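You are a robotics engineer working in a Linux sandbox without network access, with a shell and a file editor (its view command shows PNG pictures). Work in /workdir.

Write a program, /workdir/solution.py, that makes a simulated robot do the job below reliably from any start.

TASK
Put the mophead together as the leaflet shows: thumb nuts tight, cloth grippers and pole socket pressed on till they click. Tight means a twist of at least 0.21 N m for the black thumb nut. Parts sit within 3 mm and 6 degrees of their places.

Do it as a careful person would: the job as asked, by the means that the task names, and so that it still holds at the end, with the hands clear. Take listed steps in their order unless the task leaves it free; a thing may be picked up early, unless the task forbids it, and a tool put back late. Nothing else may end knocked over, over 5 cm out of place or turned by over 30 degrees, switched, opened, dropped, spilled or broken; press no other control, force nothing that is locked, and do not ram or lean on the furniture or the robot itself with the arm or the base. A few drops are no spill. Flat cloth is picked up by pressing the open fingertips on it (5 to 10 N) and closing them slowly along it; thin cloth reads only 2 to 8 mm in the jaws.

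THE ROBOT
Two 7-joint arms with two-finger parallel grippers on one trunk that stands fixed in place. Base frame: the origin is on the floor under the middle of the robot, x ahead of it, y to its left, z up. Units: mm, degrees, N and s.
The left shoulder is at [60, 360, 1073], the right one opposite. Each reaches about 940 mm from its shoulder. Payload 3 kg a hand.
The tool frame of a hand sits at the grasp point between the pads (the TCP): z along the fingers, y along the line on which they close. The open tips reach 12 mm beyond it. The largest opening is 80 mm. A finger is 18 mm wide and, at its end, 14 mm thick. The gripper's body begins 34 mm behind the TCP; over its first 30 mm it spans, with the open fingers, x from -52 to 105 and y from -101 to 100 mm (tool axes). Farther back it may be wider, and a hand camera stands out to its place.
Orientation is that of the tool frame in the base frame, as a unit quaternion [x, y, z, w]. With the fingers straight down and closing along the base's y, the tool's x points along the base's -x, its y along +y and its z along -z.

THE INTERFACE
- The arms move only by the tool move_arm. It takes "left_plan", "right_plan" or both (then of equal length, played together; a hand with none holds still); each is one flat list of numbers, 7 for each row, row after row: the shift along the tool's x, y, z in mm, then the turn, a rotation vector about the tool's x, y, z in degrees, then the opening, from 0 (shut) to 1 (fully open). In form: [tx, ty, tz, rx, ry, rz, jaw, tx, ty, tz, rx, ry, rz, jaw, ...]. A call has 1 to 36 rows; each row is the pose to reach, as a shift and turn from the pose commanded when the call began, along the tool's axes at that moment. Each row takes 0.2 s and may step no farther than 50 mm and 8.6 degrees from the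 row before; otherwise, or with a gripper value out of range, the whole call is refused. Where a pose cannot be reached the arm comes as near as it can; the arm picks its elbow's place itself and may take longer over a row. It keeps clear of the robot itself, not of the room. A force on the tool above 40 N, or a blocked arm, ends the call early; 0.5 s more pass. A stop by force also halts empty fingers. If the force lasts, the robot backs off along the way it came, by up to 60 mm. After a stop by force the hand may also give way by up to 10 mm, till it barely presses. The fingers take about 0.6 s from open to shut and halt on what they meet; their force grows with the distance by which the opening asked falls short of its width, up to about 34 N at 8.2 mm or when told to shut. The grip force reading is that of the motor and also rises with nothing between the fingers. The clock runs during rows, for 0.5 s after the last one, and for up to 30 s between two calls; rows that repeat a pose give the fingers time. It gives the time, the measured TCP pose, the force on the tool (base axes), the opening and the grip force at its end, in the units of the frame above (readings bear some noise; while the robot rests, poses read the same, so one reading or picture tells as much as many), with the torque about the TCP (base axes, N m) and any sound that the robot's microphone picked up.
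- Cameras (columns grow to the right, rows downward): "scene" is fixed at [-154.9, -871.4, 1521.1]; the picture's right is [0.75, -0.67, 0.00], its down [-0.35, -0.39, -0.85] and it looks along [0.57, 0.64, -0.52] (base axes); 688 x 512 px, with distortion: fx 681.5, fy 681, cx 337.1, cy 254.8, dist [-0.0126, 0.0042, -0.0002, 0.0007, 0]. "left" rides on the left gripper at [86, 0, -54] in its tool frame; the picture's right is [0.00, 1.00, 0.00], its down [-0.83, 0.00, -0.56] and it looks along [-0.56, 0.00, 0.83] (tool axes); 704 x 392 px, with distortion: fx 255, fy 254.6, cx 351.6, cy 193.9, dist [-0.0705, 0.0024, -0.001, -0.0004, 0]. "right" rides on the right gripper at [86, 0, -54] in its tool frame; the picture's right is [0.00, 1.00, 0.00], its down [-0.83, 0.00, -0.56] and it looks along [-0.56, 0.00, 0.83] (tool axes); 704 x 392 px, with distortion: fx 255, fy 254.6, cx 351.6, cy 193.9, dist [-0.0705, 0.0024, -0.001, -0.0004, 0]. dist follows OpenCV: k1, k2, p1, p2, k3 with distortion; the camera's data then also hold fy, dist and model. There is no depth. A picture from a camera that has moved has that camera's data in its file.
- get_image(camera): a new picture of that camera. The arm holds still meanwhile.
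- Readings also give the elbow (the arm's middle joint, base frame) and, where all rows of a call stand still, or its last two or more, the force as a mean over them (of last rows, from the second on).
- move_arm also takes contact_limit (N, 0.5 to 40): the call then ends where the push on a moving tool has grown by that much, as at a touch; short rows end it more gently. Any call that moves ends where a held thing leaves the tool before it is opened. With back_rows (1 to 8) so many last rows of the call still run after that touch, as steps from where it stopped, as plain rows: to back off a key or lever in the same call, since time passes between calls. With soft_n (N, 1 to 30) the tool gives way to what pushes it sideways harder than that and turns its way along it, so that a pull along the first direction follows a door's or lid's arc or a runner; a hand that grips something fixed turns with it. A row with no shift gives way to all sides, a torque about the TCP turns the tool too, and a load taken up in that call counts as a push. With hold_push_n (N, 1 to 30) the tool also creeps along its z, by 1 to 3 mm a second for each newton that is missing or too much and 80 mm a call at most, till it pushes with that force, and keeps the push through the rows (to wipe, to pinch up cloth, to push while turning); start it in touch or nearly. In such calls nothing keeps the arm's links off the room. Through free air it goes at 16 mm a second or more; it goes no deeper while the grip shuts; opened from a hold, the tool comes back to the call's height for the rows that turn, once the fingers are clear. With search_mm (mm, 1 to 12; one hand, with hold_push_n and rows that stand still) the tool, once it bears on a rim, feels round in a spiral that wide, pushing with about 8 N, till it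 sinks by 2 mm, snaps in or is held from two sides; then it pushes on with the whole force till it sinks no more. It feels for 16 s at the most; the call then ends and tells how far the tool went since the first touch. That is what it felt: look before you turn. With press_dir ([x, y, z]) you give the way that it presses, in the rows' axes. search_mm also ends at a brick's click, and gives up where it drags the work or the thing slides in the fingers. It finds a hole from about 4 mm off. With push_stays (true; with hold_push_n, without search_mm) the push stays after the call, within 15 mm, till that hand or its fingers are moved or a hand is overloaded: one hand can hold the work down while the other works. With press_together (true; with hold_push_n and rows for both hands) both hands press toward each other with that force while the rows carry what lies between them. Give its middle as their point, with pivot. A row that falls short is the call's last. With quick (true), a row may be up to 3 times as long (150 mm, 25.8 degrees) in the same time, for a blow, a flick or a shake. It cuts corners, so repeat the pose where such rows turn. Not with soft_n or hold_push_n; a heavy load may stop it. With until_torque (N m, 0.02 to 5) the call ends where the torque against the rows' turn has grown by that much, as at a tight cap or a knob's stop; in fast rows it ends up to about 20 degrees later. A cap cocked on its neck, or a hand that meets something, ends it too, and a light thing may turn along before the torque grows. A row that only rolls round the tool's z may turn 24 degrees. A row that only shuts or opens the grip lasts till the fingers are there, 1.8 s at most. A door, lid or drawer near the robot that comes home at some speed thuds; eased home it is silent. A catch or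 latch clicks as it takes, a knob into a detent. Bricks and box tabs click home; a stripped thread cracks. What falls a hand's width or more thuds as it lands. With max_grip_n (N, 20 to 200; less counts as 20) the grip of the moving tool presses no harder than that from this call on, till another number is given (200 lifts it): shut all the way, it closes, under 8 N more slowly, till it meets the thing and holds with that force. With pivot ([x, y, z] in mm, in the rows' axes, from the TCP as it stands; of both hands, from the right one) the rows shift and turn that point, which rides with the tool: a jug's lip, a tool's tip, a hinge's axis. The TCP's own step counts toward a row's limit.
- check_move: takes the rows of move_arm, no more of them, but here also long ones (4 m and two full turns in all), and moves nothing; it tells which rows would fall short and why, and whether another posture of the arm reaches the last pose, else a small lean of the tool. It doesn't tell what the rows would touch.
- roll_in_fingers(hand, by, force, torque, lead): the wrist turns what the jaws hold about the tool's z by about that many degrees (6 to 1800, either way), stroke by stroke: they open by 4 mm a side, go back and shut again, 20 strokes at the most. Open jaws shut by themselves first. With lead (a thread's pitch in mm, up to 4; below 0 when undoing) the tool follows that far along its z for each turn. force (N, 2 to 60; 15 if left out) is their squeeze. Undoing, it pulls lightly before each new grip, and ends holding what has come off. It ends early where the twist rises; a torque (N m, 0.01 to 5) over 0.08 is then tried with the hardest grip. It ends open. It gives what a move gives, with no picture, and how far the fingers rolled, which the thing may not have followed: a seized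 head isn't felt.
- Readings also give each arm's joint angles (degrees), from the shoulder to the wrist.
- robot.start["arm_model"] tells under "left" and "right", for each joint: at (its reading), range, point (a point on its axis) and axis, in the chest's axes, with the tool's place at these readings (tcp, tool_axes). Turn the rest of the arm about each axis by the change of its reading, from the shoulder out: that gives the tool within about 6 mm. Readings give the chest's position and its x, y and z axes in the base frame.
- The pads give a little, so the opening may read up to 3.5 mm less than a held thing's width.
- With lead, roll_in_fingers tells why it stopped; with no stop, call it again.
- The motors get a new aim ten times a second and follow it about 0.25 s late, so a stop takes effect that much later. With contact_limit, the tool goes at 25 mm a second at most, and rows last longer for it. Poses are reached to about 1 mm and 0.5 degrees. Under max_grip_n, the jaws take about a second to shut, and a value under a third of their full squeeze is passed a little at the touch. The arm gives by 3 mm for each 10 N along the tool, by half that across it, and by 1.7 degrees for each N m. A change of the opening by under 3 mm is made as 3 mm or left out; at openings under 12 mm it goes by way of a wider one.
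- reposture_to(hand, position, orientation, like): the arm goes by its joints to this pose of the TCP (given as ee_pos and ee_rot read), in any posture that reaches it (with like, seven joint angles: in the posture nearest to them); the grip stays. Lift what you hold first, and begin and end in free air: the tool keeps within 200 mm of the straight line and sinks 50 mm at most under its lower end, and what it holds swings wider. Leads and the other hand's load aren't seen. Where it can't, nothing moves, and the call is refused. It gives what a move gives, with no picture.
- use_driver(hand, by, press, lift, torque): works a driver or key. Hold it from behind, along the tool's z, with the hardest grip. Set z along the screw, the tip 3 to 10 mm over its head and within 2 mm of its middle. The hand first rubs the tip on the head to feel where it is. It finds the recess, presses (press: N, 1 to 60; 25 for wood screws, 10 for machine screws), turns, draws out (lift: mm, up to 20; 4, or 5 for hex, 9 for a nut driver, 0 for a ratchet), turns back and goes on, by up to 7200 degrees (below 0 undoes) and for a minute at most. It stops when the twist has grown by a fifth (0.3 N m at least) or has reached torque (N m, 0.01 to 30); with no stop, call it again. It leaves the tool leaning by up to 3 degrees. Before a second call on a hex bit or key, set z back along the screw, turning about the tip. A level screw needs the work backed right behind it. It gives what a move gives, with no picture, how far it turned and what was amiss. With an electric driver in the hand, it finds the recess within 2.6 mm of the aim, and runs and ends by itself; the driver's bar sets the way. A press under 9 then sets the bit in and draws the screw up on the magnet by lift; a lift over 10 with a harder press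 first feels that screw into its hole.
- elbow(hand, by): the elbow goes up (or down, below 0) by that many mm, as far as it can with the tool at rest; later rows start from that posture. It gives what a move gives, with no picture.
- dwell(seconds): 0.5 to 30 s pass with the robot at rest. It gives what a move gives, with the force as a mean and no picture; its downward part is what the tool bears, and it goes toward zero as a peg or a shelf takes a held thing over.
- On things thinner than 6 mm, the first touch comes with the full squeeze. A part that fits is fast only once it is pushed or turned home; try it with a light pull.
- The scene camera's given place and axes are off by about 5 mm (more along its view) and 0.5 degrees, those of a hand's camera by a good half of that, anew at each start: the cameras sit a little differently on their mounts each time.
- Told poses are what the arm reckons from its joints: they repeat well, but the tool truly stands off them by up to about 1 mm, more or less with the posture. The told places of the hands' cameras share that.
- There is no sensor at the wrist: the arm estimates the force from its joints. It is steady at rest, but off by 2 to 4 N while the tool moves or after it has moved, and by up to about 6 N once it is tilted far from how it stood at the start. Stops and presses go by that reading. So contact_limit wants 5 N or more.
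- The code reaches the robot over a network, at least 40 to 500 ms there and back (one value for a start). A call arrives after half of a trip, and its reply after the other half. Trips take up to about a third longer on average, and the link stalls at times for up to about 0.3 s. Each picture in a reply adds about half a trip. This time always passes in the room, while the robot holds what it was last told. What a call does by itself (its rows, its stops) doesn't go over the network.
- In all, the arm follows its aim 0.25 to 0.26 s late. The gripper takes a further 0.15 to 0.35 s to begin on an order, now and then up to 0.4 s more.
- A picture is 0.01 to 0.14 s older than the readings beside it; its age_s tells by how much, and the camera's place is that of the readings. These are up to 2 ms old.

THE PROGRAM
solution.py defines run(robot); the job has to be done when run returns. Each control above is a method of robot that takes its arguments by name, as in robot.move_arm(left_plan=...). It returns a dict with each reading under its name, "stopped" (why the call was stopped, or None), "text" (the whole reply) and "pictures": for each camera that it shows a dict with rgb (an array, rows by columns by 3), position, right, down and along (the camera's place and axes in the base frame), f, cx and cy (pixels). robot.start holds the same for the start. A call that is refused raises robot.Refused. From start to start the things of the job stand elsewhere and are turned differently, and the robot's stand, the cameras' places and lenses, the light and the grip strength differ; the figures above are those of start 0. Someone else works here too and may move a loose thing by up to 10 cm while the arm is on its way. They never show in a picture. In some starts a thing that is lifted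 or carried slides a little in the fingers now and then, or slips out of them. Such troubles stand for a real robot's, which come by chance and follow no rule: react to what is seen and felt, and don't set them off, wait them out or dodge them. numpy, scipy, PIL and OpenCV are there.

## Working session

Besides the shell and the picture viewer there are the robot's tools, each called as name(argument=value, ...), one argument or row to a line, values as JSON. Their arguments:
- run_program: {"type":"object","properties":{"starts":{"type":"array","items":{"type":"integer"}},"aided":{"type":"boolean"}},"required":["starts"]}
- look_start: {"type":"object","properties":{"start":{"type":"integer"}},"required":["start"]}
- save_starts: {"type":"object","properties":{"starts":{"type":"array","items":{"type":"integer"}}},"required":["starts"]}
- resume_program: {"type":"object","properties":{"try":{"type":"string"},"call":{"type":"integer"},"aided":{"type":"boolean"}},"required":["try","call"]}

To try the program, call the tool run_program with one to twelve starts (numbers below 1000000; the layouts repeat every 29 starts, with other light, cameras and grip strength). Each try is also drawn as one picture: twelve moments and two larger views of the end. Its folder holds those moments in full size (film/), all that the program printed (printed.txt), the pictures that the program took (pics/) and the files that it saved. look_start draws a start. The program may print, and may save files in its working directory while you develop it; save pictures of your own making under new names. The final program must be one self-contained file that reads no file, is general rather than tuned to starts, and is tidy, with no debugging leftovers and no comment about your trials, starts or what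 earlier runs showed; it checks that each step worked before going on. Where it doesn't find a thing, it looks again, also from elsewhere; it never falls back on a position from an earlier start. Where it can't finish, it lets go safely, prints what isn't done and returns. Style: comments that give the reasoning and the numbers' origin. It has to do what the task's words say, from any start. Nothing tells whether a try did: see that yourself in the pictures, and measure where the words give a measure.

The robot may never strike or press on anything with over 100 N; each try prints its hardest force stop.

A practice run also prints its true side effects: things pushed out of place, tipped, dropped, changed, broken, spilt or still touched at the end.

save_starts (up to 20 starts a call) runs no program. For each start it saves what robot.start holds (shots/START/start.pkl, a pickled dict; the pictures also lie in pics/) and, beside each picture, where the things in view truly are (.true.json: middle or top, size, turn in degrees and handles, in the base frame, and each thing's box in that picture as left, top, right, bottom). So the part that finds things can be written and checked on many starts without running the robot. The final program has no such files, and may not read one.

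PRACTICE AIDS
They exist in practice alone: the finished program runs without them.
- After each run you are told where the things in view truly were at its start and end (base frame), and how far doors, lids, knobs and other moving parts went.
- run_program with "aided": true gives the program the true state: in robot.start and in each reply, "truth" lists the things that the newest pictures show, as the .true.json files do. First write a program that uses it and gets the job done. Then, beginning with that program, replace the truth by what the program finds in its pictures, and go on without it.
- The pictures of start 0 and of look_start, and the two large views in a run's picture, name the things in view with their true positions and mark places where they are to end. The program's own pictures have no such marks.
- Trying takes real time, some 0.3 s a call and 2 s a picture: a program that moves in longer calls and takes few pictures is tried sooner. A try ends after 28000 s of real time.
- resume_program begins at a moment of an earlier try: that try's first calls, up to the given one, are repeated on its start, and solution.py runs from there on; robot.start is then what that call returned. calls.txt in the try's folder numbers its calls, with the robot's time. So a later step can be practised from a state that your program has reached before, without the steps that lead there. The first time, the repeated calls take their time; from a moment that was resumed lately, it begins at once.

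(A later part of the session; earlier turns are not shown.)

```bash
cd /workdir && cp -r src src_035 && wc -l src/*.py && cat src/e_plan.py
```

```text
  260 src/a_geometry.py
  202 src/b_vision.py
  298 src/c_find.py
  207 src/d_motion.py
  215 src/e_plan.py
  570 src/f_job.py
 1752 total


# ---------------------------------------------------------------------------
# The bench as the robot knows it, and the stances that it allows
# ---------------------------------------------------------------------------

# For each kind, in mm and degrees: the width that the jaws close on, and how far up its axis they take it;
# how far over its seat it first meets the frame, and how far over it it comes to rest before it is pressed
# or screwed home; the lean from which it still drops upright, about half of that at which it would topple.
Handling = collections.namedtuple("Handling", "width hold entry rest lean")
HANDLING = {"cloth gripper": Handling(29, 7, 7, 1.5, 20), "post": Handling(18, 15, 14, 0, 18),
            "plate": Handling(42, 4.5, 42, 0, 40), "nut": Handling(28, 3, 11, 6, 35),
            "ring": Handling(30, 3, 34, 0, 35), "socket": Handling(28, 22, 21, 11, 12)}

# The leaflet's steps in their order; each seat is a part at its place in the frame's axes.
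SEATS = [*[Thing("cloth gripper", pose((*hole, 16))) for hole in HOLES],
         Thing("post", pose((0, 0, 43))), Thing("plate", pose((0, 0, 33))),
         *[Thing("nut", pose((*stud, 43))) for stud in STUDS],
         Thing("ring", pose((0, 0, 43))), Thing("socket", pose((0, 0, 85)))]

HOVER = 72  # over a grasp: the camera sees the part in front of the fingers and its neighbours around it
BODY = PALM + CAMERA_BODY + WRIST

# A way to take a part. next is the stance at its seat or, for a part that has to be stood up first, the pitch
# at which to let go of it; None where the part is only to be laid elsewhere.
Grasp = collections.namedtuple("Grasp", "merit arm part stance width next")


def tip_depth(pitch):
    """How far the lowest corner of the fingers lies under the TCP."""
    return 12.3 * np.cos(np.radians(pitch)) + 9.5 * abs(np.sin(np.radians(pitch)))


def standing_pitch(load, tilt):
    """The pitch at which a hand can set its load on the bench with about that tilt, and by how much it misses it."""
    choices = [(np.inf, 0)]
    for pitch in range(-50, 50, 5):
        tool = tool_at([0, 0, 0, 0, pitch])
        part = load.within(tool)
        if Thing("hand", tool, BODY).bottom > min(part.bottom, -tip_depth(pitch)) + 6:
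            choices.append((abs(part.tilt - tilt), pitch))
    return min(choices)[::-1]


def resting_pitch(load):
    """The pitch at which a hand sets its load down upright or, failing that, nearest to another of its rests."""
    choices = [standing_pitch(load, tilt) for tilt in TILTS[load.kind]]
    return choices[0][0] if choices[0][1] <= HANDLING[load.kind].lean else min(choices, key=lambda item: item[1])[0]


class Room:
    """All that a hand has to keep clear of. A wary hand keeps clear of the doubtful points too."""

    def __init__(self, things, clutter, doubtful):
        self.things = things
        self.sure = np.concatenate([clutter, *[thing.wire() for thing in things]])
        self.points = np.concatenate([self.sure, doubtful])

    def clearance(self, stance, opening, load=None, wary=True):
        """The least distance of the hand and its load from anything, up to 30 mm. Only the tips may near the bench."""
        tool = tool_at(stance)
        moving = [Thing("hand", tool, BODY + fingers(round(opening)))] + ([load.within(tool)] if load else [])
        corners = np.concatenate([thing.corners() for thing in moving])
        low, high = corners.min(axis=0) - 30, corners.max(axis=0) + 30
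        points = self.points if wary else self.sure
        near = points[np.all((points > low) & (points < high), axis=1)]
        corners = corners[corners[:, 2] < 1010]  # nothing stands higher than the leaflet
        return min(Thing("hand", tool, BODY).bottom - BENCH,
                   *[thing.distance(near).min(initial=30) for thing in moving],
                   *[thing.distance(corners).min(initial=30) for thing in self.things])

    def merit(self, arm, stance, opening, doubt=True):
        """How good a stance is; None if it will not do. Room counts most, and doubtful room is the last resort.

        Things and the hand are each known to about 1 mm, so 2 mm is the least room that will do.
        """
        strain = arm.strain(stance)
        for wary in (True, False)[:1 + doubt] if strain <= 1 else ():
            clearance = self.clearance(stance, opening, wary=wary)
            if clearance > 2:
                return min(clearance, 15) - 6 * strain ** 2 - 40 * (not wary)
        return None


class Scene:
    """The frame with what is mounted on it, the loose parts, and everything else."""

    def __init__(self):
        self.frame = self.leaflet = self.outline = None
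        self.mounted, self.loose, self.rests = [], [], []
        self.clutter = self.doubtful = np.zeros((0, 3))

    def things(self, *without):
        return [thing for thing in (self.frame, *self.loose, self.leaflet) if thing and thing not in without]

    def room(self, *without):
        return Room(self.things(*without) + self.rests, self.clutter, self.doubtful)

    def map_clutter(self, views):
        self.clutter, self.doubtful, self.outline = find_clutter(views, self.things(self.leaflet), self.leaflet)

    def frame_solids(self, without=None):
        """The frame's shape with the mounted parts in it."""
        return SHAPES["frame"] + [Solid(place(seat.at, solid.points), solid.colour)
                                  for seat in self.mounted if seat is not without for solid in seat.solids]

    def set_mounted(self, seats):
        self.mounted = seats
        self.frame.solids = self.frame_solids()

    def grasps(self, arms, part, *without):
        """All ways to take a part, the best first.

        The hand leans, or takes a long part off its middle or by its ends, where nothing else leaves it room.
        """
        handling, room = HANDLING[part.kind], self.room(part, *without)
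        hold, level = part.middle + handling.hold * part.axis, spin(UP * part.yaw)[:, 0]
        if part.kind == "plate":
            ways = [(hold - offset * way * level, 90 - 90 * way, handling.width, offset / 4)  # not under the camera
                    for offset in (0, 25, 50) for way in (1, -1)
                    if abs(part.at[2, 1]) < 0.6]  # rolled by more than 37 degrees, it turns over between the jaws
        elif part.leans:
            length = np.ptp(part.corners() @ part.axis)
            ways = [(hold - back * part.axis, turn, handling.width, back / 9)
                    for back in {"socket": (0, 21, 42), "post": (0, 8, 16)}.get(part.kind, [0]) for turn in (0, 180)]
            ways += [(part.middle, turn, length, 4) for turn in (90, -90) if abs(part.tilt - 90) < 8]
        else:
            ways = [(hold, turn, handling.width, 0) for turn in range(0, 360, 15)]
        pitches = (0, 15, -15, -30) + (() if part.upright else (-40, -45, -50))
        grasps = []
        for arm, (point, turn, width, flaw), pitch in itertools.product(arms, ways, pitches):
            stance = arm.stance_at(point, part.yaw + turn, pitch)
            stance[:2] -= 5 * tool_at(stance)[:2, 2]
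            # The tips end 7 mm under that point, where they stay off the frame at the seat; or well under the
            # middle of something round. They always stay 2.5 mm over what the part lies on.
            stance[2] = max(point[2] - (10 if part.leans else 7.3), part.bottom + 2.5) + tip_depth(pitch)
            merit = room.merit(arm, stance, min(width + 12, 80))
            if merit is not None:
                grasps.append(Grasp(merit - flaw - abs(pitch) / 2.5, arm, part, stance, width, None))
        return best_first(grasps)

    def seatings(self, arm, seat, grip, room):
        """The stances at which an arm can bring a part that it holds so into a seat, each with its merit."""
        goal = self.frame.at @ seat.at
        turns = (0, 180) if seat.kind in ("post", "plate") else range(0, 360, 15)
        stances = [stance_for(turned(goal, turn), grip, arm.easy_yaw(goal[:3, 3])) for turn in turns]
        rated = [(room.merit(arm, raised(stance, 6), HANDLING[seat.kind].width + 8), stance) for stance in stances]
        return best_first(item for item in rated if item[0] is not None)

    def useful_grasps(self, arms, part, seat):
        """The best few ways to take a part that bring it into a seat, or a quarter turn nearer to standing up."""
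        def extended(grasp):
            load = part.within(np.linalg.inv(tool_at(grasp.stance)))
            if part.upright:
                for merit, stance in self.seatings(grasp.arm, seat, load.at, room)[:1]:
                    yield grasp._replace(merit=grasp.merit + merit - gap(grasp.stance, stance) / 40, next=stance)
            else:
                # On its edge, a nut topples at a lean of 20 degrees.
                tilt, lean = (90, 17) if part.tilt > 135 else (0, HANDLING[part.kind].lean)
                pitch, miss = standing_pitch(load, tilt)
                if miss <= lean:
                    yield grasp._replace(merit=grasp.merit - miss / 2, next=pitch)

        room = self.room(part)
        return best_first(better for arm in arms for better in itertools.islice(
            itertools.chain.from_iterable(map(extended, self.grasps([arm], part))), 5))

    def slides(self, part):
        """Level shifts that leave a part on the open bench, and how it lies there; short and unhindered ones first."""
        points = self.room(part).sure
        points = points[np.linalg.norm(points - part.middle, axis=1) < 240]
        points = np.concatenate([points - UP * down for down in (0, 4, 8)])  # a flat part does not pass under things
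        choices = []
        for turn in range(0, 360, 10):
            met = np.zeros(len(points), bool)
            for length in range(10, 151, 10):
                shift = spin(UP * (self.frame.yaw + turn))[:, 0] * length
                met |= part.distance(points - shift) < -1
                laid = settled(Thing(part.kind, shifted(part.at, shift)))
                room = laid.distance(points).min(initial=25)
                if inset(self.outline, laid.middle) > 60 and room > 10:
                    choices.append((room - met.sum() - length / 5, shift, laid))
        return [choice[1:] for choice in best_first(choices)]

    def drags(self, arms, part):
        """Ways to slide a part under shut fingertips to where it can be taken: the arm, its stance and the shift."""
        room, wire = self.room(part), part.wire()
        top = wire[np.linalg.norm((wire - part.middle)[:, :2], axis=1) < 17, 2].max()  # the tips span 18 by 28 mm
        for shift, laid in self.slides(part)[:40]:
            choices = []
            for arm, turn in itertools.product(arms, range(0, 360, 30)):
                start = arm.stance_at((*part.middle[:2], top + tip_depth(0)), self.frame.yaw + turn)
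                end = start + (*shift, 0, 0)
                way = [*np.linspace(start, end, 6), raised(end, laid.top - top)]
                merits = [room.merit(arm, stance, 0) for stance in way]
                if None not in merits:
                    choices.append((min(merits), arm, start, shift))
            if choices and self.grasps(arms, laid, part):
                yield from (choice[1:] for choice in best_first(choices)[:2])

    def free_stances(self, arm, pitch):
        """Stances at which an arm can set its load down on the bare bench, the nearest first.

        They leave it room to topple and be taken again: 70 mm to the edge, 50 to other things, 80 to the leaflet.
        """
        room = self.room()
        spots = level_grid(WORKSPACE, 30, BENCH).reshape(-1, 3)
        for spot in sorted(spots[inset(self.outline, spots) > 70], key=lambda spot: gap(spot, arm.stance)):
            if np.linalg.norm(room.points[:, :2] - spot[:2], axis=1).min() < 50 or self.leaflet.distance(spot) < 80:
                continue
            stances = [np.array([*spot, arm.easy_yaw(spot) + turn, pitch]) for turn in range(-120, 121, 30)]
            for stance in sorted((stance for stance in stances if arm.outward(stance) < 15), key=arm.strain):
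                stance[2] += max(BENCH - arm.load.within(tool_at(stance)).bottom, tip_depth(pitch))
                if arm.strain(stance) < 0.8 and room.clearance(raised(stance, 6), arm.width + 12, arm.load) > 11:
                    yield stance
```

```bash
cd /workdir && sed -n 1,420p src/f_job.py
```

```text
# ---------------------------------------------------------------------------
# The job
# ---------------------------------------------------------------------------

# The stances from which the cameras see all of the workspace, about 330 mm under them, and most of it from
# several sides. The hands stay over all that stands on the bench and short of the leaflet.
SURVEY = [("left", (440, 220, 967, 0, -34)), ("right", (440, -180, 967, 0, -34)), ("left", (620, 430, 978, 0, -22)),
          ("left", (640, 380, 980, -150, 0)), ("left", (655, 200, 992, 0, -18)), ("right", (655, -180, 992, 0, -18))]
NUT_RUN = 2160  # degrees: a nut that is set on its stud stands 6 mm over the plate, and the thread's pitch is 1 mm
TRIES = 10  # for each step


class Job:
    """The robot at its work: what it knows, and the steps."""

    def __init__(self, robot):
        self.arms = [Arm(robot, name) for name in HANDS]
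        self.arm = self.arms[0]  # the one at work; the other is parked
        self.scene = Scene()
        self.calibrated = []
        self.clicked = []  # the seats whose parts were heard to click home
        self.failed = []  # the stances of grasps that came to nothing since the last good one
        self.searched = []  # the spots where a lost part has been looked for since then
        self.misjudged = []  # those where a part did not look from near by as it had seemed from far off

    # ----- getting about -----

    def travel(self, arm, to):
        """Goes from free air to free air by the lowest way that keeps 15 mm off everything."""
        if self.scene.leaflet is None:  # the first looks are taken from over all that stands on the bench
            return arm.go(to)
        room = self.scene.room()

        def clearance(stance):
            return room.clearance(stance, max(arm.opening, arm.width), arm.load)

        start = arm.stance
        enough = np.clip(min(clearance(start), clearance(to)) - 1, 2, 15)
        count = int(max(gap(start, to), 2 * np.abs(to - start)[3:].max()) / 20) + 2
        for height in np.arange(min(start[2], to[2], 1080), 1100, 20):
            first, second = (raised(stance, max(height - stance[2], 0)) for stance in (start, to))
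            if all(clearance(stance) >= enough for stance in np.linspace(first, second, count)):
                break
        for stance in (first, second, to):
            if np.abs(stance - arm.stance).max() > 0.01:  # where the room is doubtful, the hand feels its way in
                arm.go(stance, **({"step": 5, "contact_limit": 8} if clearance(stance) < 0 else {}))

    def other(self, arm):
        return self.arms[arm is self.arms[0]]

    def park(self, arm):
        """Takes an arm out of the way. Its posture drifts over many moves, so it is set right up there."""
        with contextlib.suppress(OutOfReach):
            if arm.wrist_flipped:  # it will soon meet its stops, so it gains height first
                arm.go(raised(arm.stance, arm.park[2] - arm.stance[2]))
            self.travel(arm, arm.park)
        if arm.winding > 40 and arm.stance[2] > BENCH + 170:  # things stand up to 135 mm high
            arm.unwind()
        self.travel(arm, arm.park)

    def work_with(self, arm):
        """Parks the other arm, as the arms' links are not part of the room; and this one, if it is wound up."""
        self.arm = arm
        self.park(self.other(arm))
        if (arm.winding > 100 or arm.wrist_flipped) and not arm.load:
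            self.park(arm)

    def withdraw(self, arm):
        """Straight up, out of the work; the tips end over the mounted post."""
        arm.go(raised(arm.stance, max(50, 830 - arm.stance[2])))

    def stances_over(self, point, opening, yaws=range(0, 360, 30)):
        """Arms and stances that put the TCP at a point, the best first; staying as the hands are counts too."""
        room, choices = self.scene.room(), []
        for arm, yaw in itertools.product(self.arms, yaws):
            stance = arm.stance_at(point, yaw)
            merit = room.merit(arm, stance, opening, doubt=False)
            if merit is not None:
                choices.append((merit - (abs(stance[3] - arm.stance[3]) / 50 if arm is self.arm else 4), arm, stance))
        return [choice[1:] for choice in best_first(choices)]

    # ----- looking -----

    def survey(self):
        """Looks all over the bench and learns anew where everything is."""
        scene, views = self.scene, []
        for name, stance in SURVEY:
            arm = self.arms[HANDS.index(name)]
            self.travel(arm, np.array(stance, float))
            views.append(arm.look())
        self.find_frame(views)
        scene.leaflet = find_leaflet(views, scene.frame)
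        if len(self.calibrated) < len(self.arms):
            for arm in self.arms:
                if arm not in self.calibrated:
                    views += self.calibrate(arm, [view for view in views if view.camera is arm.camera])
            scene.leaflet = find_leaflet(views, scene.frame)
        last_seen = [part.middle for part in scene.loose] + [at for arm in self.arms for at in arm.lost_at]
        self.find_parts(views[:len(SURVEY)])
        scene.map_clutter(views)
        for arm in self.arms:
            if arm.load:  # it hides a part of the bench, and after a trouble it is better taken anew
                self.set_down(arm, resting_pitch(arm.load))
                self.park(arm)
                return self.survey()
        for kind in filter(self.missing, HANDLING):
            self.search(kind, views[:len(SURVEY)], last_seen)
            scene.map_clutter(views)
        self.find_rest(views[:len(SURVEY)])

    def find_frame(self, views):
        """Finds the frame, with what is mounted on it, in the view that shows it best."""
        scene = self.scene
        solids = scene.frame_solids()
        score, frame = max((hit for view in views for hit in find(view, "frame", [], solids=solids)),
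                           key=lambda hit: hit[0], default=(0, None))
        if score < 0.45:
            raise Trouble("the frame is not to be seen")
        # The frame is alike from both ends; keep its ends named as they were.
        frame.at = turned(frame.at, 180 * (abs(wrap(frame.yaw - (scene.frame.yaw if scene.frame else 90))) > 90))
        scene.frame = frame

    def calibrate(self, arm, far_views):
        """Looks at the frame from far and near and from three sides tell how the camera sits on the hand."""
        frame = self.scene.frame
        self.work_with(arm)
        views = []
        for ahead, height, yaw, pitch in ((0, 885, 0, -20), (10, 865, 45, 0), (10, 865, -45, 0), (20, 845, 0, 0)):
            self.travel(arm, np.array([frame.middle[0] + ahead, frame.middle[1], height, yaw, pitch]))
            views.append(arm.look())
        share, _ = fit(far_views + views, frame, [], level_play(frame, 10, 5), search=20, calibrate=True)
        if share < 0.75:
            arm.camera.error = np.eye(4)
            raise Trouble(f"the {arm.name} camera's looks at the frame do not agree")
        self.calibrated.append(arm)
        return views

    def missing(self, kind):
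        """How many parts of a kind are neither mounted, held nor known to lie somewhere."""
        known = self.scene.mounted + self.scene.loose + [arm.load for arm in self.arms if arm.load]
        return sum(seat.kind == kind for seat in SEATS) - sum(thing.kind == kind for thing in known)

    def find_parts(self, views):
        """Finds the loose parts that are plain to see; the large ones first, as they may hide small ones."""
        scene = self.scene
        scene.loose = []
        for kind in ("post", "plate", "socket", "cloth gripper", "ring", "nut"):
            others = scene.things()
            hits = [hit for view in views if self.missing(kind) for hit in find(view, kind, others)]
            for score, part in best_first(hits):
                new = self.missing(kind) and all(thing.distance(part.middle) > 5 for thing in scene.loose)
                plain = score > 0.7 and all(gap(at, part.middle) > 10 for at in self.misjudged)
                if new and plain and rests_so(views, part, others):
                    scene.loose.append(part)

    def find_rest(self, views):
        """Finds the plate's wooden rest, which the map of the clutter misses where it lies next to a part."""
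        scene = self.scene
        covered = [Thing("rest", shifted(part.at, -10 * UP)) for part in scene.loose
                   if part.kind == "plate" and part.upright and abs(part.bottom - BENCH - 12) < 2]
        hits = [] if covered else best_first(hit for view in views for hit in find(view, "rest", scene.things()))
        scene.rests = covered or [rest for score, rest in hits[:1] if score > 0.85] or scene.rests

    def search(self, kind, views, last_seen):
        """Looks for parts that have fallen or lie half hidden, from near by and three sides at each likely spot."""
        def odds(score, spot):
            """A part is likelier near where one went missing, and a broad thing is none of the small parts."""
            broad = np.linalg.norm(scene.doubtful - (*spot[:2], BENCH + 90), axis=1).min(initial=np.inf) < 15
            doubts = sum(gap(spot, at) < 45 for at in self.searched) + (broad and kind != "plate")
            return score * 0.2 ** doubts * 0.5 ** (min((gap(spot, at) for at in gone), default=0) / 120)

        scene = self.scene
        gone = [at for at in last_seen if all(gap(at, part.middle) > 10 for part in scene.loose)]
        spots = list(itertools.islice(stray_spots(views, kind, scene.things(), WORKSPACE, scene.outline), 60))
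        for _ in spots[:5]:
            _, spot = max(spots, key=lambda item: odds(*item))
            close, yaws = [], []
            for arm, stance in self.stances_over(spot + UP * HOVER, 80) + self.stances_over(spot + UP * 2 * HOVER, 80):
                if len(close) < 3 and all(abs(wrap(stance[3] - yaw)) > 70 for yaw in yaws):
                    self.work_with(arm)
                    if arm.reaches([stance]):
                        arm.opening = 80
                        self.travel(arm, stance)
                        close.append(arm.look())
                        yaws.append(stance[3])
            self.searched.append(spot)
            area = [(middle - 90, middle + 90) for middle in spot[:2]]
            for _, spot in itertools.islice(stray_spots(close, kind, scene.things(), area, scene.outline), 2):
                score, part = find_fallen(close, kind, scene.things(), spot)
                if score > 0.55:
                    scene.loose.append(part)
                    if not self.missing(kind):
                        return
                    break

    def locate(self, arm, part):
        """Looks at a loose part from near by, where it ought to lie within 10 mm."""
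        view, seen_at = arm.look(), part.middle
        search = 10 * view.lens[0, 0] / np.linalg.norm(seen_at - view.eye)
        share, count = fit([view], part, self.scene.things(part), level_play(part, 10, 10), search=search)
        # A nut on its back shows half of an upright one's edges; a part on its side may show 0.6 of its own.
        if share < (0.68 if part.upright else 0.5) or count < 25:
            self.misjudged.append(seen_at)
            raise Trouble(f"the {part.kind} is not where it was seen")
        return view

    def read_socket(self, socket):
        """Looks into one end of the socket and makes its axis point to the ribbed end, where the bore is wide.

        Where a lying one leaves no room for that, it is read once it has been stood up on a free spot.
        """
        for back in (0, 30, 60):
            choices = []
            for way in (socket.axis, -socket.axis):
                if way[2] > -0.5:  # the camera looks in at about 45 degrees
                    point = socket.middle + way * (35 + back) + UP * (35 + back)
                    choices += self.stances_over(point, 50, [heading(-way)] if socket.leans else range(0, 360, 30))
            for arm, stance in choices[:1]:
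                self.work_with(arm)
                arm.opening = 50
                self.travel(arm, stance)
                view = self.locate(arm, socket)
                ribs_near = bore_radius(view, socket) > 9.9  # the two ends read about 9.2 and 10.6 mm
                if ribs_near != (socket.axis @ (view.eye - socket.middle) > 0):
                    socket.at = socket.at @ pose(rotation=spin((180, 0, 0)))
                return

    def follow_frame(self, arm, view):
        """Finds the frame anew: it is light and creeps, and the hand's error drops out if one view shows both."""
        frame = self.scene.frame
        seen = Thing("frame", frame.at, frame.solids)
        others = self.scene.things(frame) + ([arm.load.within(view.tool)] if arm.load else [])
        share, count = fit([view], seen, others, level_play(frame, 5, 2), search=15)
        if share < 0.45 or count < 60:
            raise Trouble("the frame is not where it was seen")
        frame.at = seen.at

    def follow_load(self, arm, view, taken):
        """Finds the held part between the jaws, whose closing shifts it by up to 3 mm from where it was taken."""
        part = arm.load.within(view.tool)
        share, _ = fit([view], part, self.scene.things(), level_play(part, 2, 3), search=10)
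        seen = part.within(np.linalg.inv(view.tool))
        if share < 0.25 or np.linalg.norm(seen.middle - taken.middle) > 4.5:
            raise Trouble(f"the {part.kind} has slid in the jaws")
        arm.load = seen

    def inspect(self, seat, rest=0):
        """Looks, from up to three sides, whether a part sits in its seat or at most so much over it."""
        scene = self.scene
        for arm, stance in self.stances_over(place(scene.frame.at, (*seat.middle[:2], seat.top + 55)), 50)[:9:3]:
            self.work_with(arm)
            self.travel(arm, stance)
            view = arm.look()
            self.follow_frame(arm, view)
            part = Thing(seat.kind, shifted(scene.frame.at @ seat.at, UP * rest))
            others = [Thing("frame", scene.frame.at, scene.frame_solids(seat)), *scene.things(scene.frame)]
            share, count = fit([view], part, others, [0.3, 0.3, 3 + rest, 2, 2, 0], search=6 + 1.5 * rest)
            if share > 0.55 and count > 25 and -2 < part.middle[2] - BENCH - seat.middle[2] < rest + 2:
                return True
        return False

    # ----- handling -----

    def reachable(self, grasps):
        """The best of these grasps that the arm itself says it can go through; those that failed before come last."""
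        def failures(grasp):
            return sum(np.abs(grasp.stance - stance).max() < 8 for stance in self.failed)

        for grasp in sorted(best_first(grasps), key=failures)[:10]:
            way = [raised(grasp.stance, HOVER), grasp.stance]
            if grasp.part.upright and grasp.next is not None:
                way += [way[0], raised(grasp.next, HOVER), grasp.next]
            self.work_with(grasp.arm)
            if grasp.arm.reaches(way):
                return grasp
        return None

    def take(self, grasp):
        """Brings the open jaws round a part, looking at it on the way down, and lifts it."""
        arm, part = grasp.arm, grasp.part
        grip = np.linalg.inv(tool_at(grasp.stance)) @ part.at
        arm.opening = min(grasp.width + 12, 80)
        self.failed.append(grasp.stance)
        self.travel(arm, raised(grasp.stance, HOVER))
        self.locate(arm, part)
        stance = stance_for(part.at, grip, grasp.stance[3])
        arm.settle(raised(stance, HOVER))
        if arm.move(raised(stance, 1), step=5, contact_limit=8):
            raise Trouble(f"the hand met something on its way down to the {part.kind}")
        arm.settle(stance)
        arm.grip(0)
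        if not -4.5 < arm.width - grasp.width < 2.5:  # the pads give by up to 3.5 mm
            raise Trouble(f"the jaws closed to {arm.width} mm where the {part.kind} was")
        self.failed, self.searched = [], []
        self.scene.loose.remove(part)
        arm.load = part.within(np.linalg.inv(arm.tool))
        arm.load.at[1, 3] = grip[1, 3]  # the jaws have centred it
        arm.go(raised(arm.stance, HOVER - 10))

    def set_down(self, arm, pitch, suits=lambda part: True):
        """Puts the held part on the nearest free spot where it lies in a way that suits."""
        scene = self.scene
        self.work_with(arm)
        for stance in itertools.islice(scene.free_stances(arm, pitch), 300):
            if suits(settled(arm.load.within(tool_at(stance)))) and arm.reaches([raised(stance, 50), stance]):
                self.travel(arm, raised(stance, 50))
                arm.go(raised(stance, 20))
                arm.lower(24)
                scene.loose.append(settled(arm.load.within(arm.tool)))
                arm.let_go()
                return self.withdraw(arm)
        raise Trouble(f"there is no free spot for the {arm.load.kind}")

    def drag(self, arm, part, stance, shift):
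        """Slides a part along under the shut fingertips, whose rubber holds it better than the bench does."""
        arm.opening = 0
        self.travel(arm, raised(stance, HOVER))
        self.locate(arm, part)
        arm.go(np.array([*part.middle[:2], *raised(stance, 15)[2:]]))
        arm.lower(22)
        arm.move(arm.stance + (*shift, 0, 0), step=np.linalg.norm(shift) / 22, hold_push_n=8)  # all in one call
        part.at = shifted(part.at, shift)
        self.withdraw(arm)
        self.park(arm)

    def make_room(self, parts):
        """Lays a neighbour aside that keeps the hands from one of these parts, or else drags one out into the open."""
        scene = self.scene
        for part, neighbour in itertools.product(parts, scene.loose):
            if 0 < gap(part.middle, neighbour.middle) < 150 and scene.grasps(self.arms, part, neighbour):
                grasp = self.reachable(scene.grasps(self.arms, neighbour))
                if grasp:
                    self.take(grasp)
                    return self.set_down(grasp.arm, grasp.stance[4], lambda laid: gap(laid.middle, part.middle) > 150)
        for part in parts:
            for arm, stance, shift in itertools.islice(scene.drags(self.arms, part), 10):
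                self.work_with(arm)
                if arm.reaches([raised(stance, HOVER), stance, stance + (*shift, 0, 0)]):
                    self.drag(arm, part, stance, shift)
                    return self.survey()
        raise Trouble(f"no hand can get at the {parts[0].kind}")

    def fetch(self, seat):
        """Picks up a part for a seat, after standing it up or laying it where there is room, if need be."""
        def easy_to_take(part):
            return any(scene.room().clearance(grasp.stance, grasp.width + 12) > 7
                       for grasp in scene.useful_grasps(self.arms, part, seat))

        scene = self.scene
        for _ in range(8):  # making room, two quarter turns and the grasp itself, twice over
            parts = [part for part in scene.loose if part.kind == seat.kind]
            if not parts:
                raise Trouble(f"no loose {seat.kind} is to be seen")
            if seat.kind == "socket":
                self.read_socket(parts[0])
            in_the_way = [part for part in parts if scene.frame.distance(part.wire()).min() < 2]
            parts = in_the_way or [part for part in parts if part.upright] or parts
            grasp = (self.reachable(grasp for part in parts for grasp in scene.useful_grasps(self.arms, part, seat))
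                     or self.reachable(grasp for part in parts for grasp in scene.grasps(self.arms, part)))
            if grasp is None or sum(gap(stance, grasp.part.middle) < 60 for stance in self.failed) > 2:
                self.failed.clear()
                self.make_room(parts)
                continue
            self.take(grasp)
            if grasp.next is not None and grasp.part.upright:
                return grasp.arm
            self.set_down(grasp.arm, grasp.stance[4] if grasp.next is None else grasp.next, easy_to_take)
        raise Trouble(f"the {seat.kind} could not be taken as it has to be")

    def put(self, arm, seat):
        """Brings the held part into its seat, by eye and then by feel, and lets go."""
        scene, handling, taken = self.scene, HANDLING[seat.kind], arm.load
        for _, stance in scene.seatings(arm, seat, taken.at, scene.room()):
            if arm.reaches([raised(stance, HOVER), stance]):
                break
        else:
            raise Trouble(f"the {arm.name} hand cannot bring the {seat.kind} to its place")
        goal = np.linalg.inv(scene.frame.at) @ tool_at(stance) @ taken.at
        self.travel(arm, raised(stance, handling.entry + 30))

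        def over_seat(height):
            return raised(stance_for(scene.frame.at @ goal, arm.load.at, arm.stance[3]), height)

        def height():
            return arm.load.within(arm.tool).middle[2] - BENCH - seat.middle[2]

        clicks = arm.clicks
        for _ in range(2):
            for look in range(3):
                view = arm.look()
                self.follow_frame(arm, view)
                self.follow_load(arm, view, taken)
                if not look:
                    arm.go(over_seat(height()))
                    arm.go(over_seat(handling.entry + 4))
                elif np.abs(arm.miss(over_seat(handling.entry + 4))[:2]).max() < 0.5:
                    break
                arm.settle(over_seat(handling.entry + 4))
            arm.lower(handling.entry + 6)
            for feeling in ({"rows": 6 + handling.entry // 3}, {"search_mm": 3}):
                if height() > handling.rest + 2.5:  # a light push slides it off a chamfer, a spiral off a rim
                    arm.bear_down(8, **feeling)
            if arm.clicks > clicks or height() < handling.rest + 2.5:
                arm.let_go()
                scene.set_mounted([*scene.mounted, seat])
                self.withdraw(arm)
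                self.clicked += [seat] * (arm.clicks > clicks)
                return
            arm.go(raised(arm.stance, handling.entry + 25 - height()))
        raise Trouble(f"the {seat.kind} does not go into its place")

    def touch_down(self, arm, stance):
        """Shuts the fingers and sets them on something that is part of the frame, at about that stance."""
        frame = self.scene.frame
        on_frame = np.linalg.inv(frame.at) @ tool_at(stance)
        self.work_with(arm)
        arm.opening = 0
        self.travel(arm, raised(stance, 45))
```

```bash
cd /workdir && sed -n 420,600p src/f_job.py; cat src/d_motion.py
```

```text
        self.travel(arm, raised(stance, 45))
        self.follow_frame(arm, arm.look())
        stance = raised(stance_of(frame.at @ on_frame, stance[3]), 10)
        arm.go(stance)
        arm.settle(stance)
        arm.lower(16)

    def press_home(self, seat):
        """Presses a part down with the shut fingers till it clicks. In the jaws it could not right itself."""
        rest = HANDLING[seat.kind].rest
        top = place(self.scene.frame.at, (*seat.middle[:2], seat.top + rest))
        for arm, stance in self.stances_over(top + UP * (tip_depth(0) + 5), 0)[:2]:
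            clicks = arm.clicks
            self.touch_down(arm, raised(stance, -5))
            arm.push(rest + 12, 31)  # push fits take up to 25 N; the arm gives by 3 mm for each 10 N
            self.withdraw(arm)
            if arm.clicks > clicks:
                return self.clicked.append(seat)
        raise Trouble(f"the {seat.kind} does not click")

    def hold_frame(self, helper, end):
        """Holds the light frame down by one end, leaning away from its middle as far as there is room."""
        frame = self.scene.frame
        point = place(frame.at, (124 * end, 0, 14.7))  # on its top, between the cloth grippers and the rim
        room = self.scene.room(frame)
        stances = [helper.stance_at(point + UP * tip_depth(pitch), heading(frame.middle - point), pitch)
                   for pitch in (16, 12, 8, 4, 0)]
        self.touch_down(helper, max(stances, key=lambda stance: min(room.clearance(stance, 0), 8)))
        helper.bear_down(15, rows=6, push_stays=True)  # 0.6 N m at the nut, 172 mm away, drags here with 3.5 N

    def tighten(self, seat):
        """One hand turns the nut stroke by stroke, while the other holds the frame by its far end."""
        frame = self.scene.frame
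        inward = heading(frame.at[:3, :3] @ -seat.middle)
        arm = self.arms[HANDS.index("right" if inward > 0 else "left")]
        helper = self.other(arm)
        self.hold_frame(helper, -np.sign(seat.middle[0]))

        def stance(turn, height=0):  # the tips stay 2.5 mm over the plate
            return np.array([*place(frame.at, seat.middle + UP * (9 + height)), inward + turn, 0])

        self.arm, arm.opening = arm, 38.5  # 5 mm to either side of the nut, which keeps the fingers off the post
        self.travel(arm, stance(0, 50))
        self.follow_frame(arm, arm.look())
        arm.go(stance(0, 22))
        if arm.move(stance(0), step=5, contact_limit=8):
            raise Trouble("the hand met something on its way down to the nut")
        swing = next((swing for swing in (60, 50, 40, 30) if arm.reaches([stance(swing + 3), stance(-swing - 3)])), 20)

        def stroke(**options):
            """Turns the nut clockwise once; gives how far the hand got."""
            arm.go(stance(swing), turn=8)
            arm.settle(stance(swing))
            arm.grip(0)
            if abs(arm.width - 27) > 3:  # the nut's 28 mm, less what the pads give
                raise Trouble(f"the jaws closed to {arm.width} mm on the nut")
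            arm.move(arm.stance - (0, 0, 0, 2 * swing, 0), **options)
            swept = inward + swing - arm.stance[3]
            arm.let_go()
            return swept

        # The twist reading is too noisy to end the run down; on a seated nut the pads slip at 0.4 to 0.6 N m,
        # which does no harm. Then the nut has to stand 0.3 N m, well over the 0.21 asked, twice in a row.
        for _ in range(int(np.ceil(NUT_RUN / (2 * swing))) + 1):
            stroke(turn=8)
        held = 0
        for _ in range(10):
            held = held + 1 if stroke(turn=3, until_torque=0.3) < 25 else 0
            if held == 2:
                break
        arm.go(stance(0))
        self.withdraw(arm)
        self.withdraw(helper)
        if held < 2:
            raise Trouble("the nut does not get tight")

    # ----- the leaflet's steps -----

    def mount(self, seat):
        """Does one step, or what is left of it."""
        scene, rest = self.scene, HANDLING[seat.kind].rest
        for part in list(scene.loose):  # one that fell may have found its place by itself
            off = part.middle - place(scene.frame.at, seat.middle)
            in_place = part.kind == seat.kind and part.upright and np.hypot(*off[:2]) < 3 and off[2] < rest + 2
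            if in_place and seat not in scene.mounted:
                scene.loose.remove(part)
                scene.set_mounted([*scene.mounted, seat])
        if seat not in scene.mounted:
            self.put(self.fetch(seat), seat)
        if not self.inspect(seat, rest):
            scene.set_mounted([other for other in scene.mounted if other is not seat])
            raise Trouble(f"the {seat.kind} does not sit in its place")
        if seat.kind == "nut":
            self.tighten(seat)
        elif rest and seat not in self.clicked:
            self.press_home(seat)
        if rest and not self.inspect(seat):
            raise Trouble(f"the {seat.kind} has not gone all the way down")

    def clear_hands(self):
        """Takes both hands out of the work; where one is in the other's way, a second round frees it."""
        for arm in self.arms:
            if not arm.load and arm.opening == 0 and arm.width > 4:  # shut on something that is not to be lifted
                with contextlib.suppress(Trouble):
                    arm.let_go()
        for arm in self.arms:
            if arm.stance[2] < 900:
                with contextlib.suppress(Trouble):
                    self.withdraw(arm)
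        for arm in self.arms * 2:
            with contextlib.suppress(Trouble):
                self.park(arm)

    def empty_hands(self):
        """Sets down what is still held: on a free spot, or else on whatever lies under it."""
        for arm in self.arms:
            if arm.load:
                with contextlib.suppress(Trouble):
                    self.set_down(arm, resting_pitch(arm.load))
            if arm.load:
                with contextlib.suppress(Trouble):
                    arm.lower(arm.stance[2] - BENCH)
                    arm.let_go()

    def assemble(self, steps):
        """Works through the steps and strikes them off. After any trouble it looks over the bench and tries again."""
        troubles, lost = 0, True
        while steps and troubles < TRIES:
            try:
                if lost:
                    self.survey()
                self.mount(steps[0])
                steps.pop(0)
                troubles, lost = 0, False
            except (Trouble, ValueError, cv2.error) as trouble:  # the last two: pictures that make no sense
                print(f"Looking again: {trouble}.")
                troubles, lost = troubles + 1, True
                self.clear_hands()

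    def run(self):
        steps = list(SEATS)
        try:
            self.assemble(steps)
        finally:
            self.empty_hands()
            self.clear_hands()
            print("Not done: " + ", ".join(seat.kind for seat in steps) if steps else "The mophead is put together.")


def run(robot):
    Job(robot).run()


# ---------------------------------------------------------------------------
# Moving. A stance is a hand's place as five numbers: x, y, z, yaw and pitch. At pitch 0 the fingers
# point down and the camera looks along the yaw; a pitch over 0 swings the fingers forward and the camera
# down. The yaw counts on past 180 degrees, so that a move never winds the wrist into its stop.
# ---------------------------------------------------------------------------

class Trouble(Exception):
    """Something did not go as planned; a new look and a new try may mend it."""


class OutOfReach(Trouble):
    """A hand stayed short of its goal without meeting anything: a joint is at the end of its range."""


def tool_at(stance):
    return pose(stance[:3], spin(UP * stance[3]) @ spin((0, -stance[4], 0)) @ np.diag([-1, 1, -1]))


def stance_of(tool, near_yaw):
    yaw = near_yaw + wrap(heading(tool[:3, 1]) - 90 - near_yaw)
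    ahead, _, up = spin(UP * -yaw) @ tool[:3, 2]
    return np.array([*tool[:3, 3], yaw, np.degrees(np.arctan2(ahead, -up))])


def stance_for(at, grip, near_yaw):
    """The stance that gives a part the pose at, when grip is its pose in the tool's axes."""
    stance = stance_of(at @ np.linalg.inv(grip), near_yaw)
    stance[:3] += at[:3, 3] - place(tool_at(stance), grip[:3, 3])
    return stance


def raised(stance, by):
    return stance + (0, 0, by, 0, 0)


class Arm:
    """One arm, with its camera and what it holds."""

    def __init__(self, robot, name):
        self.robot, self.name, self.side = robot, name, SIDE[name]
        self.shoulder = np.array([60.0, 360 * self.side, 1073])
        self.park = np.array([400, 520 * self.side, 1040, 0, 0], float)  # high up, out of the other arm's way
        self.reading = robot.start
        self.first_joints = self.joints
        self.camera = Camera(robot.start["pictures"][name], self.tool)
        self.opening = 80.0
        self.load = None  # the part in the jaws, with its pose in the tool's axes
        self.lost_at = []  # the way that the hand went while a part last slipped out of them
        self.clicks = 0  # how many have been heard in its moves
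        self.aim = self.tool  # the pose last commanded, from which the rows of the next call count
        self.stance = stance_of(self.aim, self.easy_yaw(self.aim[:3, 3]))

    @property
    def tool(self):
        return pose(self.reading[self.name + "_ee_pos"],
                    Rotation.from_quat(self.reading[self.name + "_ee_rot"]).as_matrix())

    @property
    def width(self):
        return self.reading[self.name + "_width"]

    @property
    def joints(self):
        return self.reading[self.name + "_joint angles"]

    @property
    def winding(self):
        """How far the joints that roll along the arm have drifted. They turn 164 degrees either way."""
        return max(abs(self.joints[i] - self.first_joints[i]) for i in (0, 2, 4))

    @property
    def wrist_flipped(self):
        """Whether the sixth joint is bent the wrong way, where it has only 33 degrees."""
        return self.joints[5] < 0

    def easy_yaw(self, position):
        """The yaw at which the last joint stands in the middle of its range."""
        return heading(position[:3] - self.shoulder) - 45 * self.side

    def stance_at(self, position, yaw, pitch=0):
        """The stance with that yaw, wound the way that is easiest on the wrist."""
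        easy = self.easy_yaw(position)
        return np.array([*position, easy + wrap(yaw - easy), pitch])

    def outward(self, stance):
        """By how many degrees the fingers point away from the shoulder. From about 15 on, the wrist may flip."""
        return 90 - angle_between(tool_at(stance)[:3, 2], (stance[:3] - self.shoulder) * (1, 1, 0))

    def strain(self, stance):
        """0 for an easy stance, 1 near the end of a joint's range. The lengths are those of the arm's model."""
        along = tool_at(stance)[:3, 2]
        out = stance[:3] - 207 * along - self.shoulder
        aside = out - (out @ along) * along
        span = np.linalg.norm(out - 88 * aside / np.linalg.norm(aside))  # from the shoulder to the sixth joint
        return max((span - 470) / 236, (300 - span) / 90,  # the elbow allows 201 to 719 mm
                   self.outward(stance) / 55,  # the sixth joint ends soon after
                   abs(stance[3] - self.easy_yaw(stance)) / 150)  # the last one turns 164 degrees either way

    def rows(self, stances):
        steps = [np.linalg.inv(self.aim) @ tool_at(stance) for stance in stances]
        return {self.name + "_plan": [float(number) for step in steps
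                                      for number in (*step[:3, 3], *spin_of(step[:3, :3]), self.opening / 80)]}

    def still_rows(self, count):
        return {self.name + "_plan": [0, 0, 0, 0, 0, 0, float(self.opening / 80)] * count}

    def reaches(self, stances):
        """Asks the robot whether the hand can go through these stances, from where it is."""
        path = [self.stance]
        for stance in stances:
            path += list(np.linspace(path[-1], stance, int(np.abs(stance - path[-1])[3:].max() / 60) + 2)[1:])
        try:
            return "fall short" not in self.robot.check_move(**self.rows(path[1:]))["text"]
        except self.robot.Refused:
            return False

    def take_stock(self):
        """After a stop or a push, the pose commanded is about the one measured."""
        self.aim = self.tool
        self.stance = stance_of(self.aim, self.stance[3])

    def order(self, rows, stance=None, **options):
        """Runs rows that end at a stance, or else stand still. Tells whether the hand was stopped."""
        start = self.tool[:3, 3]
        try:
            self.reading = self.robot.move_arm(**rows, **options)
        except self.robot.Refused as refusal:
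            raise Trouble(f"the {self.name} arm refused a move: {refusal}") from refusal
        if stance is not None:
            self.stance, self.aim = stance, tool_at(stance)
        stopped = self.reading["stopped"] or ""
        if stopped or "hold_push_n" in options:
            self.take_stock()
        self.clicks += sum(line.startswith("heard") and ("snap" in line or "click" in line)
                           for line in self.reading["text"].splitlines())
        if self.load and (self.width < 4 or "left the tool" in stopped):
            kind, self.load, self.lost_at = self.load.kind, None, np.linspace(start, self.tool[:3, 3], 5)
            raise Trouble(f"the {kind} slipped out of the {self.name} hand")
        return bool(stopped)

    def move(self, to, step=45, turn=7, **options):
        """Moves in a straight line, by rows of step mm and turn degrees (the robot allows 50 and 8.6).

        Tells whether the hand was stopped.
        """
        askew = np.linalg.norm(spin_of(tool_at(self.stance)[:3, :3].T @ self.aim[:3, :3]))
        count = max(np.linalg.norm((to - self.stance)[:3]) / step,
                    np.linalg.norm((to - self.stance)[3:]) / max(turn - askew, 1), 1)
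        path = np.linspace(self.stance, to, int(np.ceil(count)) + 1)[1:]
        return any(self.order(self.rows([*part, part[-1]]), part[-1], **options)
                   for part in np.array_split(path, (len(path) - 1) // 24 + 1))  # a call turns under 180 degrees

    def miss(self, stance):
        """How far the hand, as measured, falls short of a stance."""
        return stance - stance_of(self.tool, stance[3])

    def go(self, to, **options):
        """A move through free air, which has to arrive."""
        for _ in range(3):
            if self.move(to, **options):
                raise Trouble(f"the {self.name} hand was stopped on its way: {self.reading['stopped']}")
            if np.abs(self.miss(to)).max() < 3:  # poses are reached to about 1 mm
                return
            self.take_stock()
        raise OutOfReach(f"the {self.name} hand does not reach {to[:3].round()}")

    def settle(self, to):
        """Takes out some of the last millimetre that friction in the joints leaves."""
        for _ in range(2):
            if np.abs(self.miss(to) * (1, 1, 0.5, 0.5, 0.5)).max() > 0.5:
                self.move(self.stance + self.miss(to), step=10)

    def lower(self, by):
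        """Goes straight down and stops at a touch (the force reading is off by up to 4 N in a move)."""
        return self.move(raised(self.stance, -by), step=3, contact_limit=7)

    def push(self, by, force):
        """Pushes straight down, so slowly that a part that snaps in is not run hard into its stop."""
        return self.move(raised(self.stance, -by), step=1, contact_limit=force)

    def bear_down(self, force, rows=3, **options):
        """Keeps a force straight down, whichever way the hand points."""
        self.order(self.still_rows(rows), hold_push_n=force, press_dir=[float(v) for v in -self.aim[2, :3]], **options)

    def unwind(self):
        """Goes to the parking place by the joints, into the posture that it had at first. The hand may swing wide."""
        with contextlib.suppress(self.robot.Refused):
            self.reading = self.robot.reposture_to(
                hand=self.name, position=self.park[:3].tolist(), like=list(self.first_joints),
                orientation=Rotation.from_matrix(tool_at(self.park)[:3, :3]).as_quat().tolist())
            self.stance, self.aim = self.park, tool_at(self.park)
            if self.reading["stopped"]:
                self.take_stock()

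    def grip(self, opening):
        self.opening = min(opening, 80)
        self.order(self.still_rows(1))

    def let_go(self):
        self.load = None
        self.grip(self.width + 11)  # the pads give by up to 3.5 mm

    def look(self):
        picture = self.robot.get_image(camera=self.name)["pictures"][self.name]
        return View(picture, self.camera, self.width, self.load)
```

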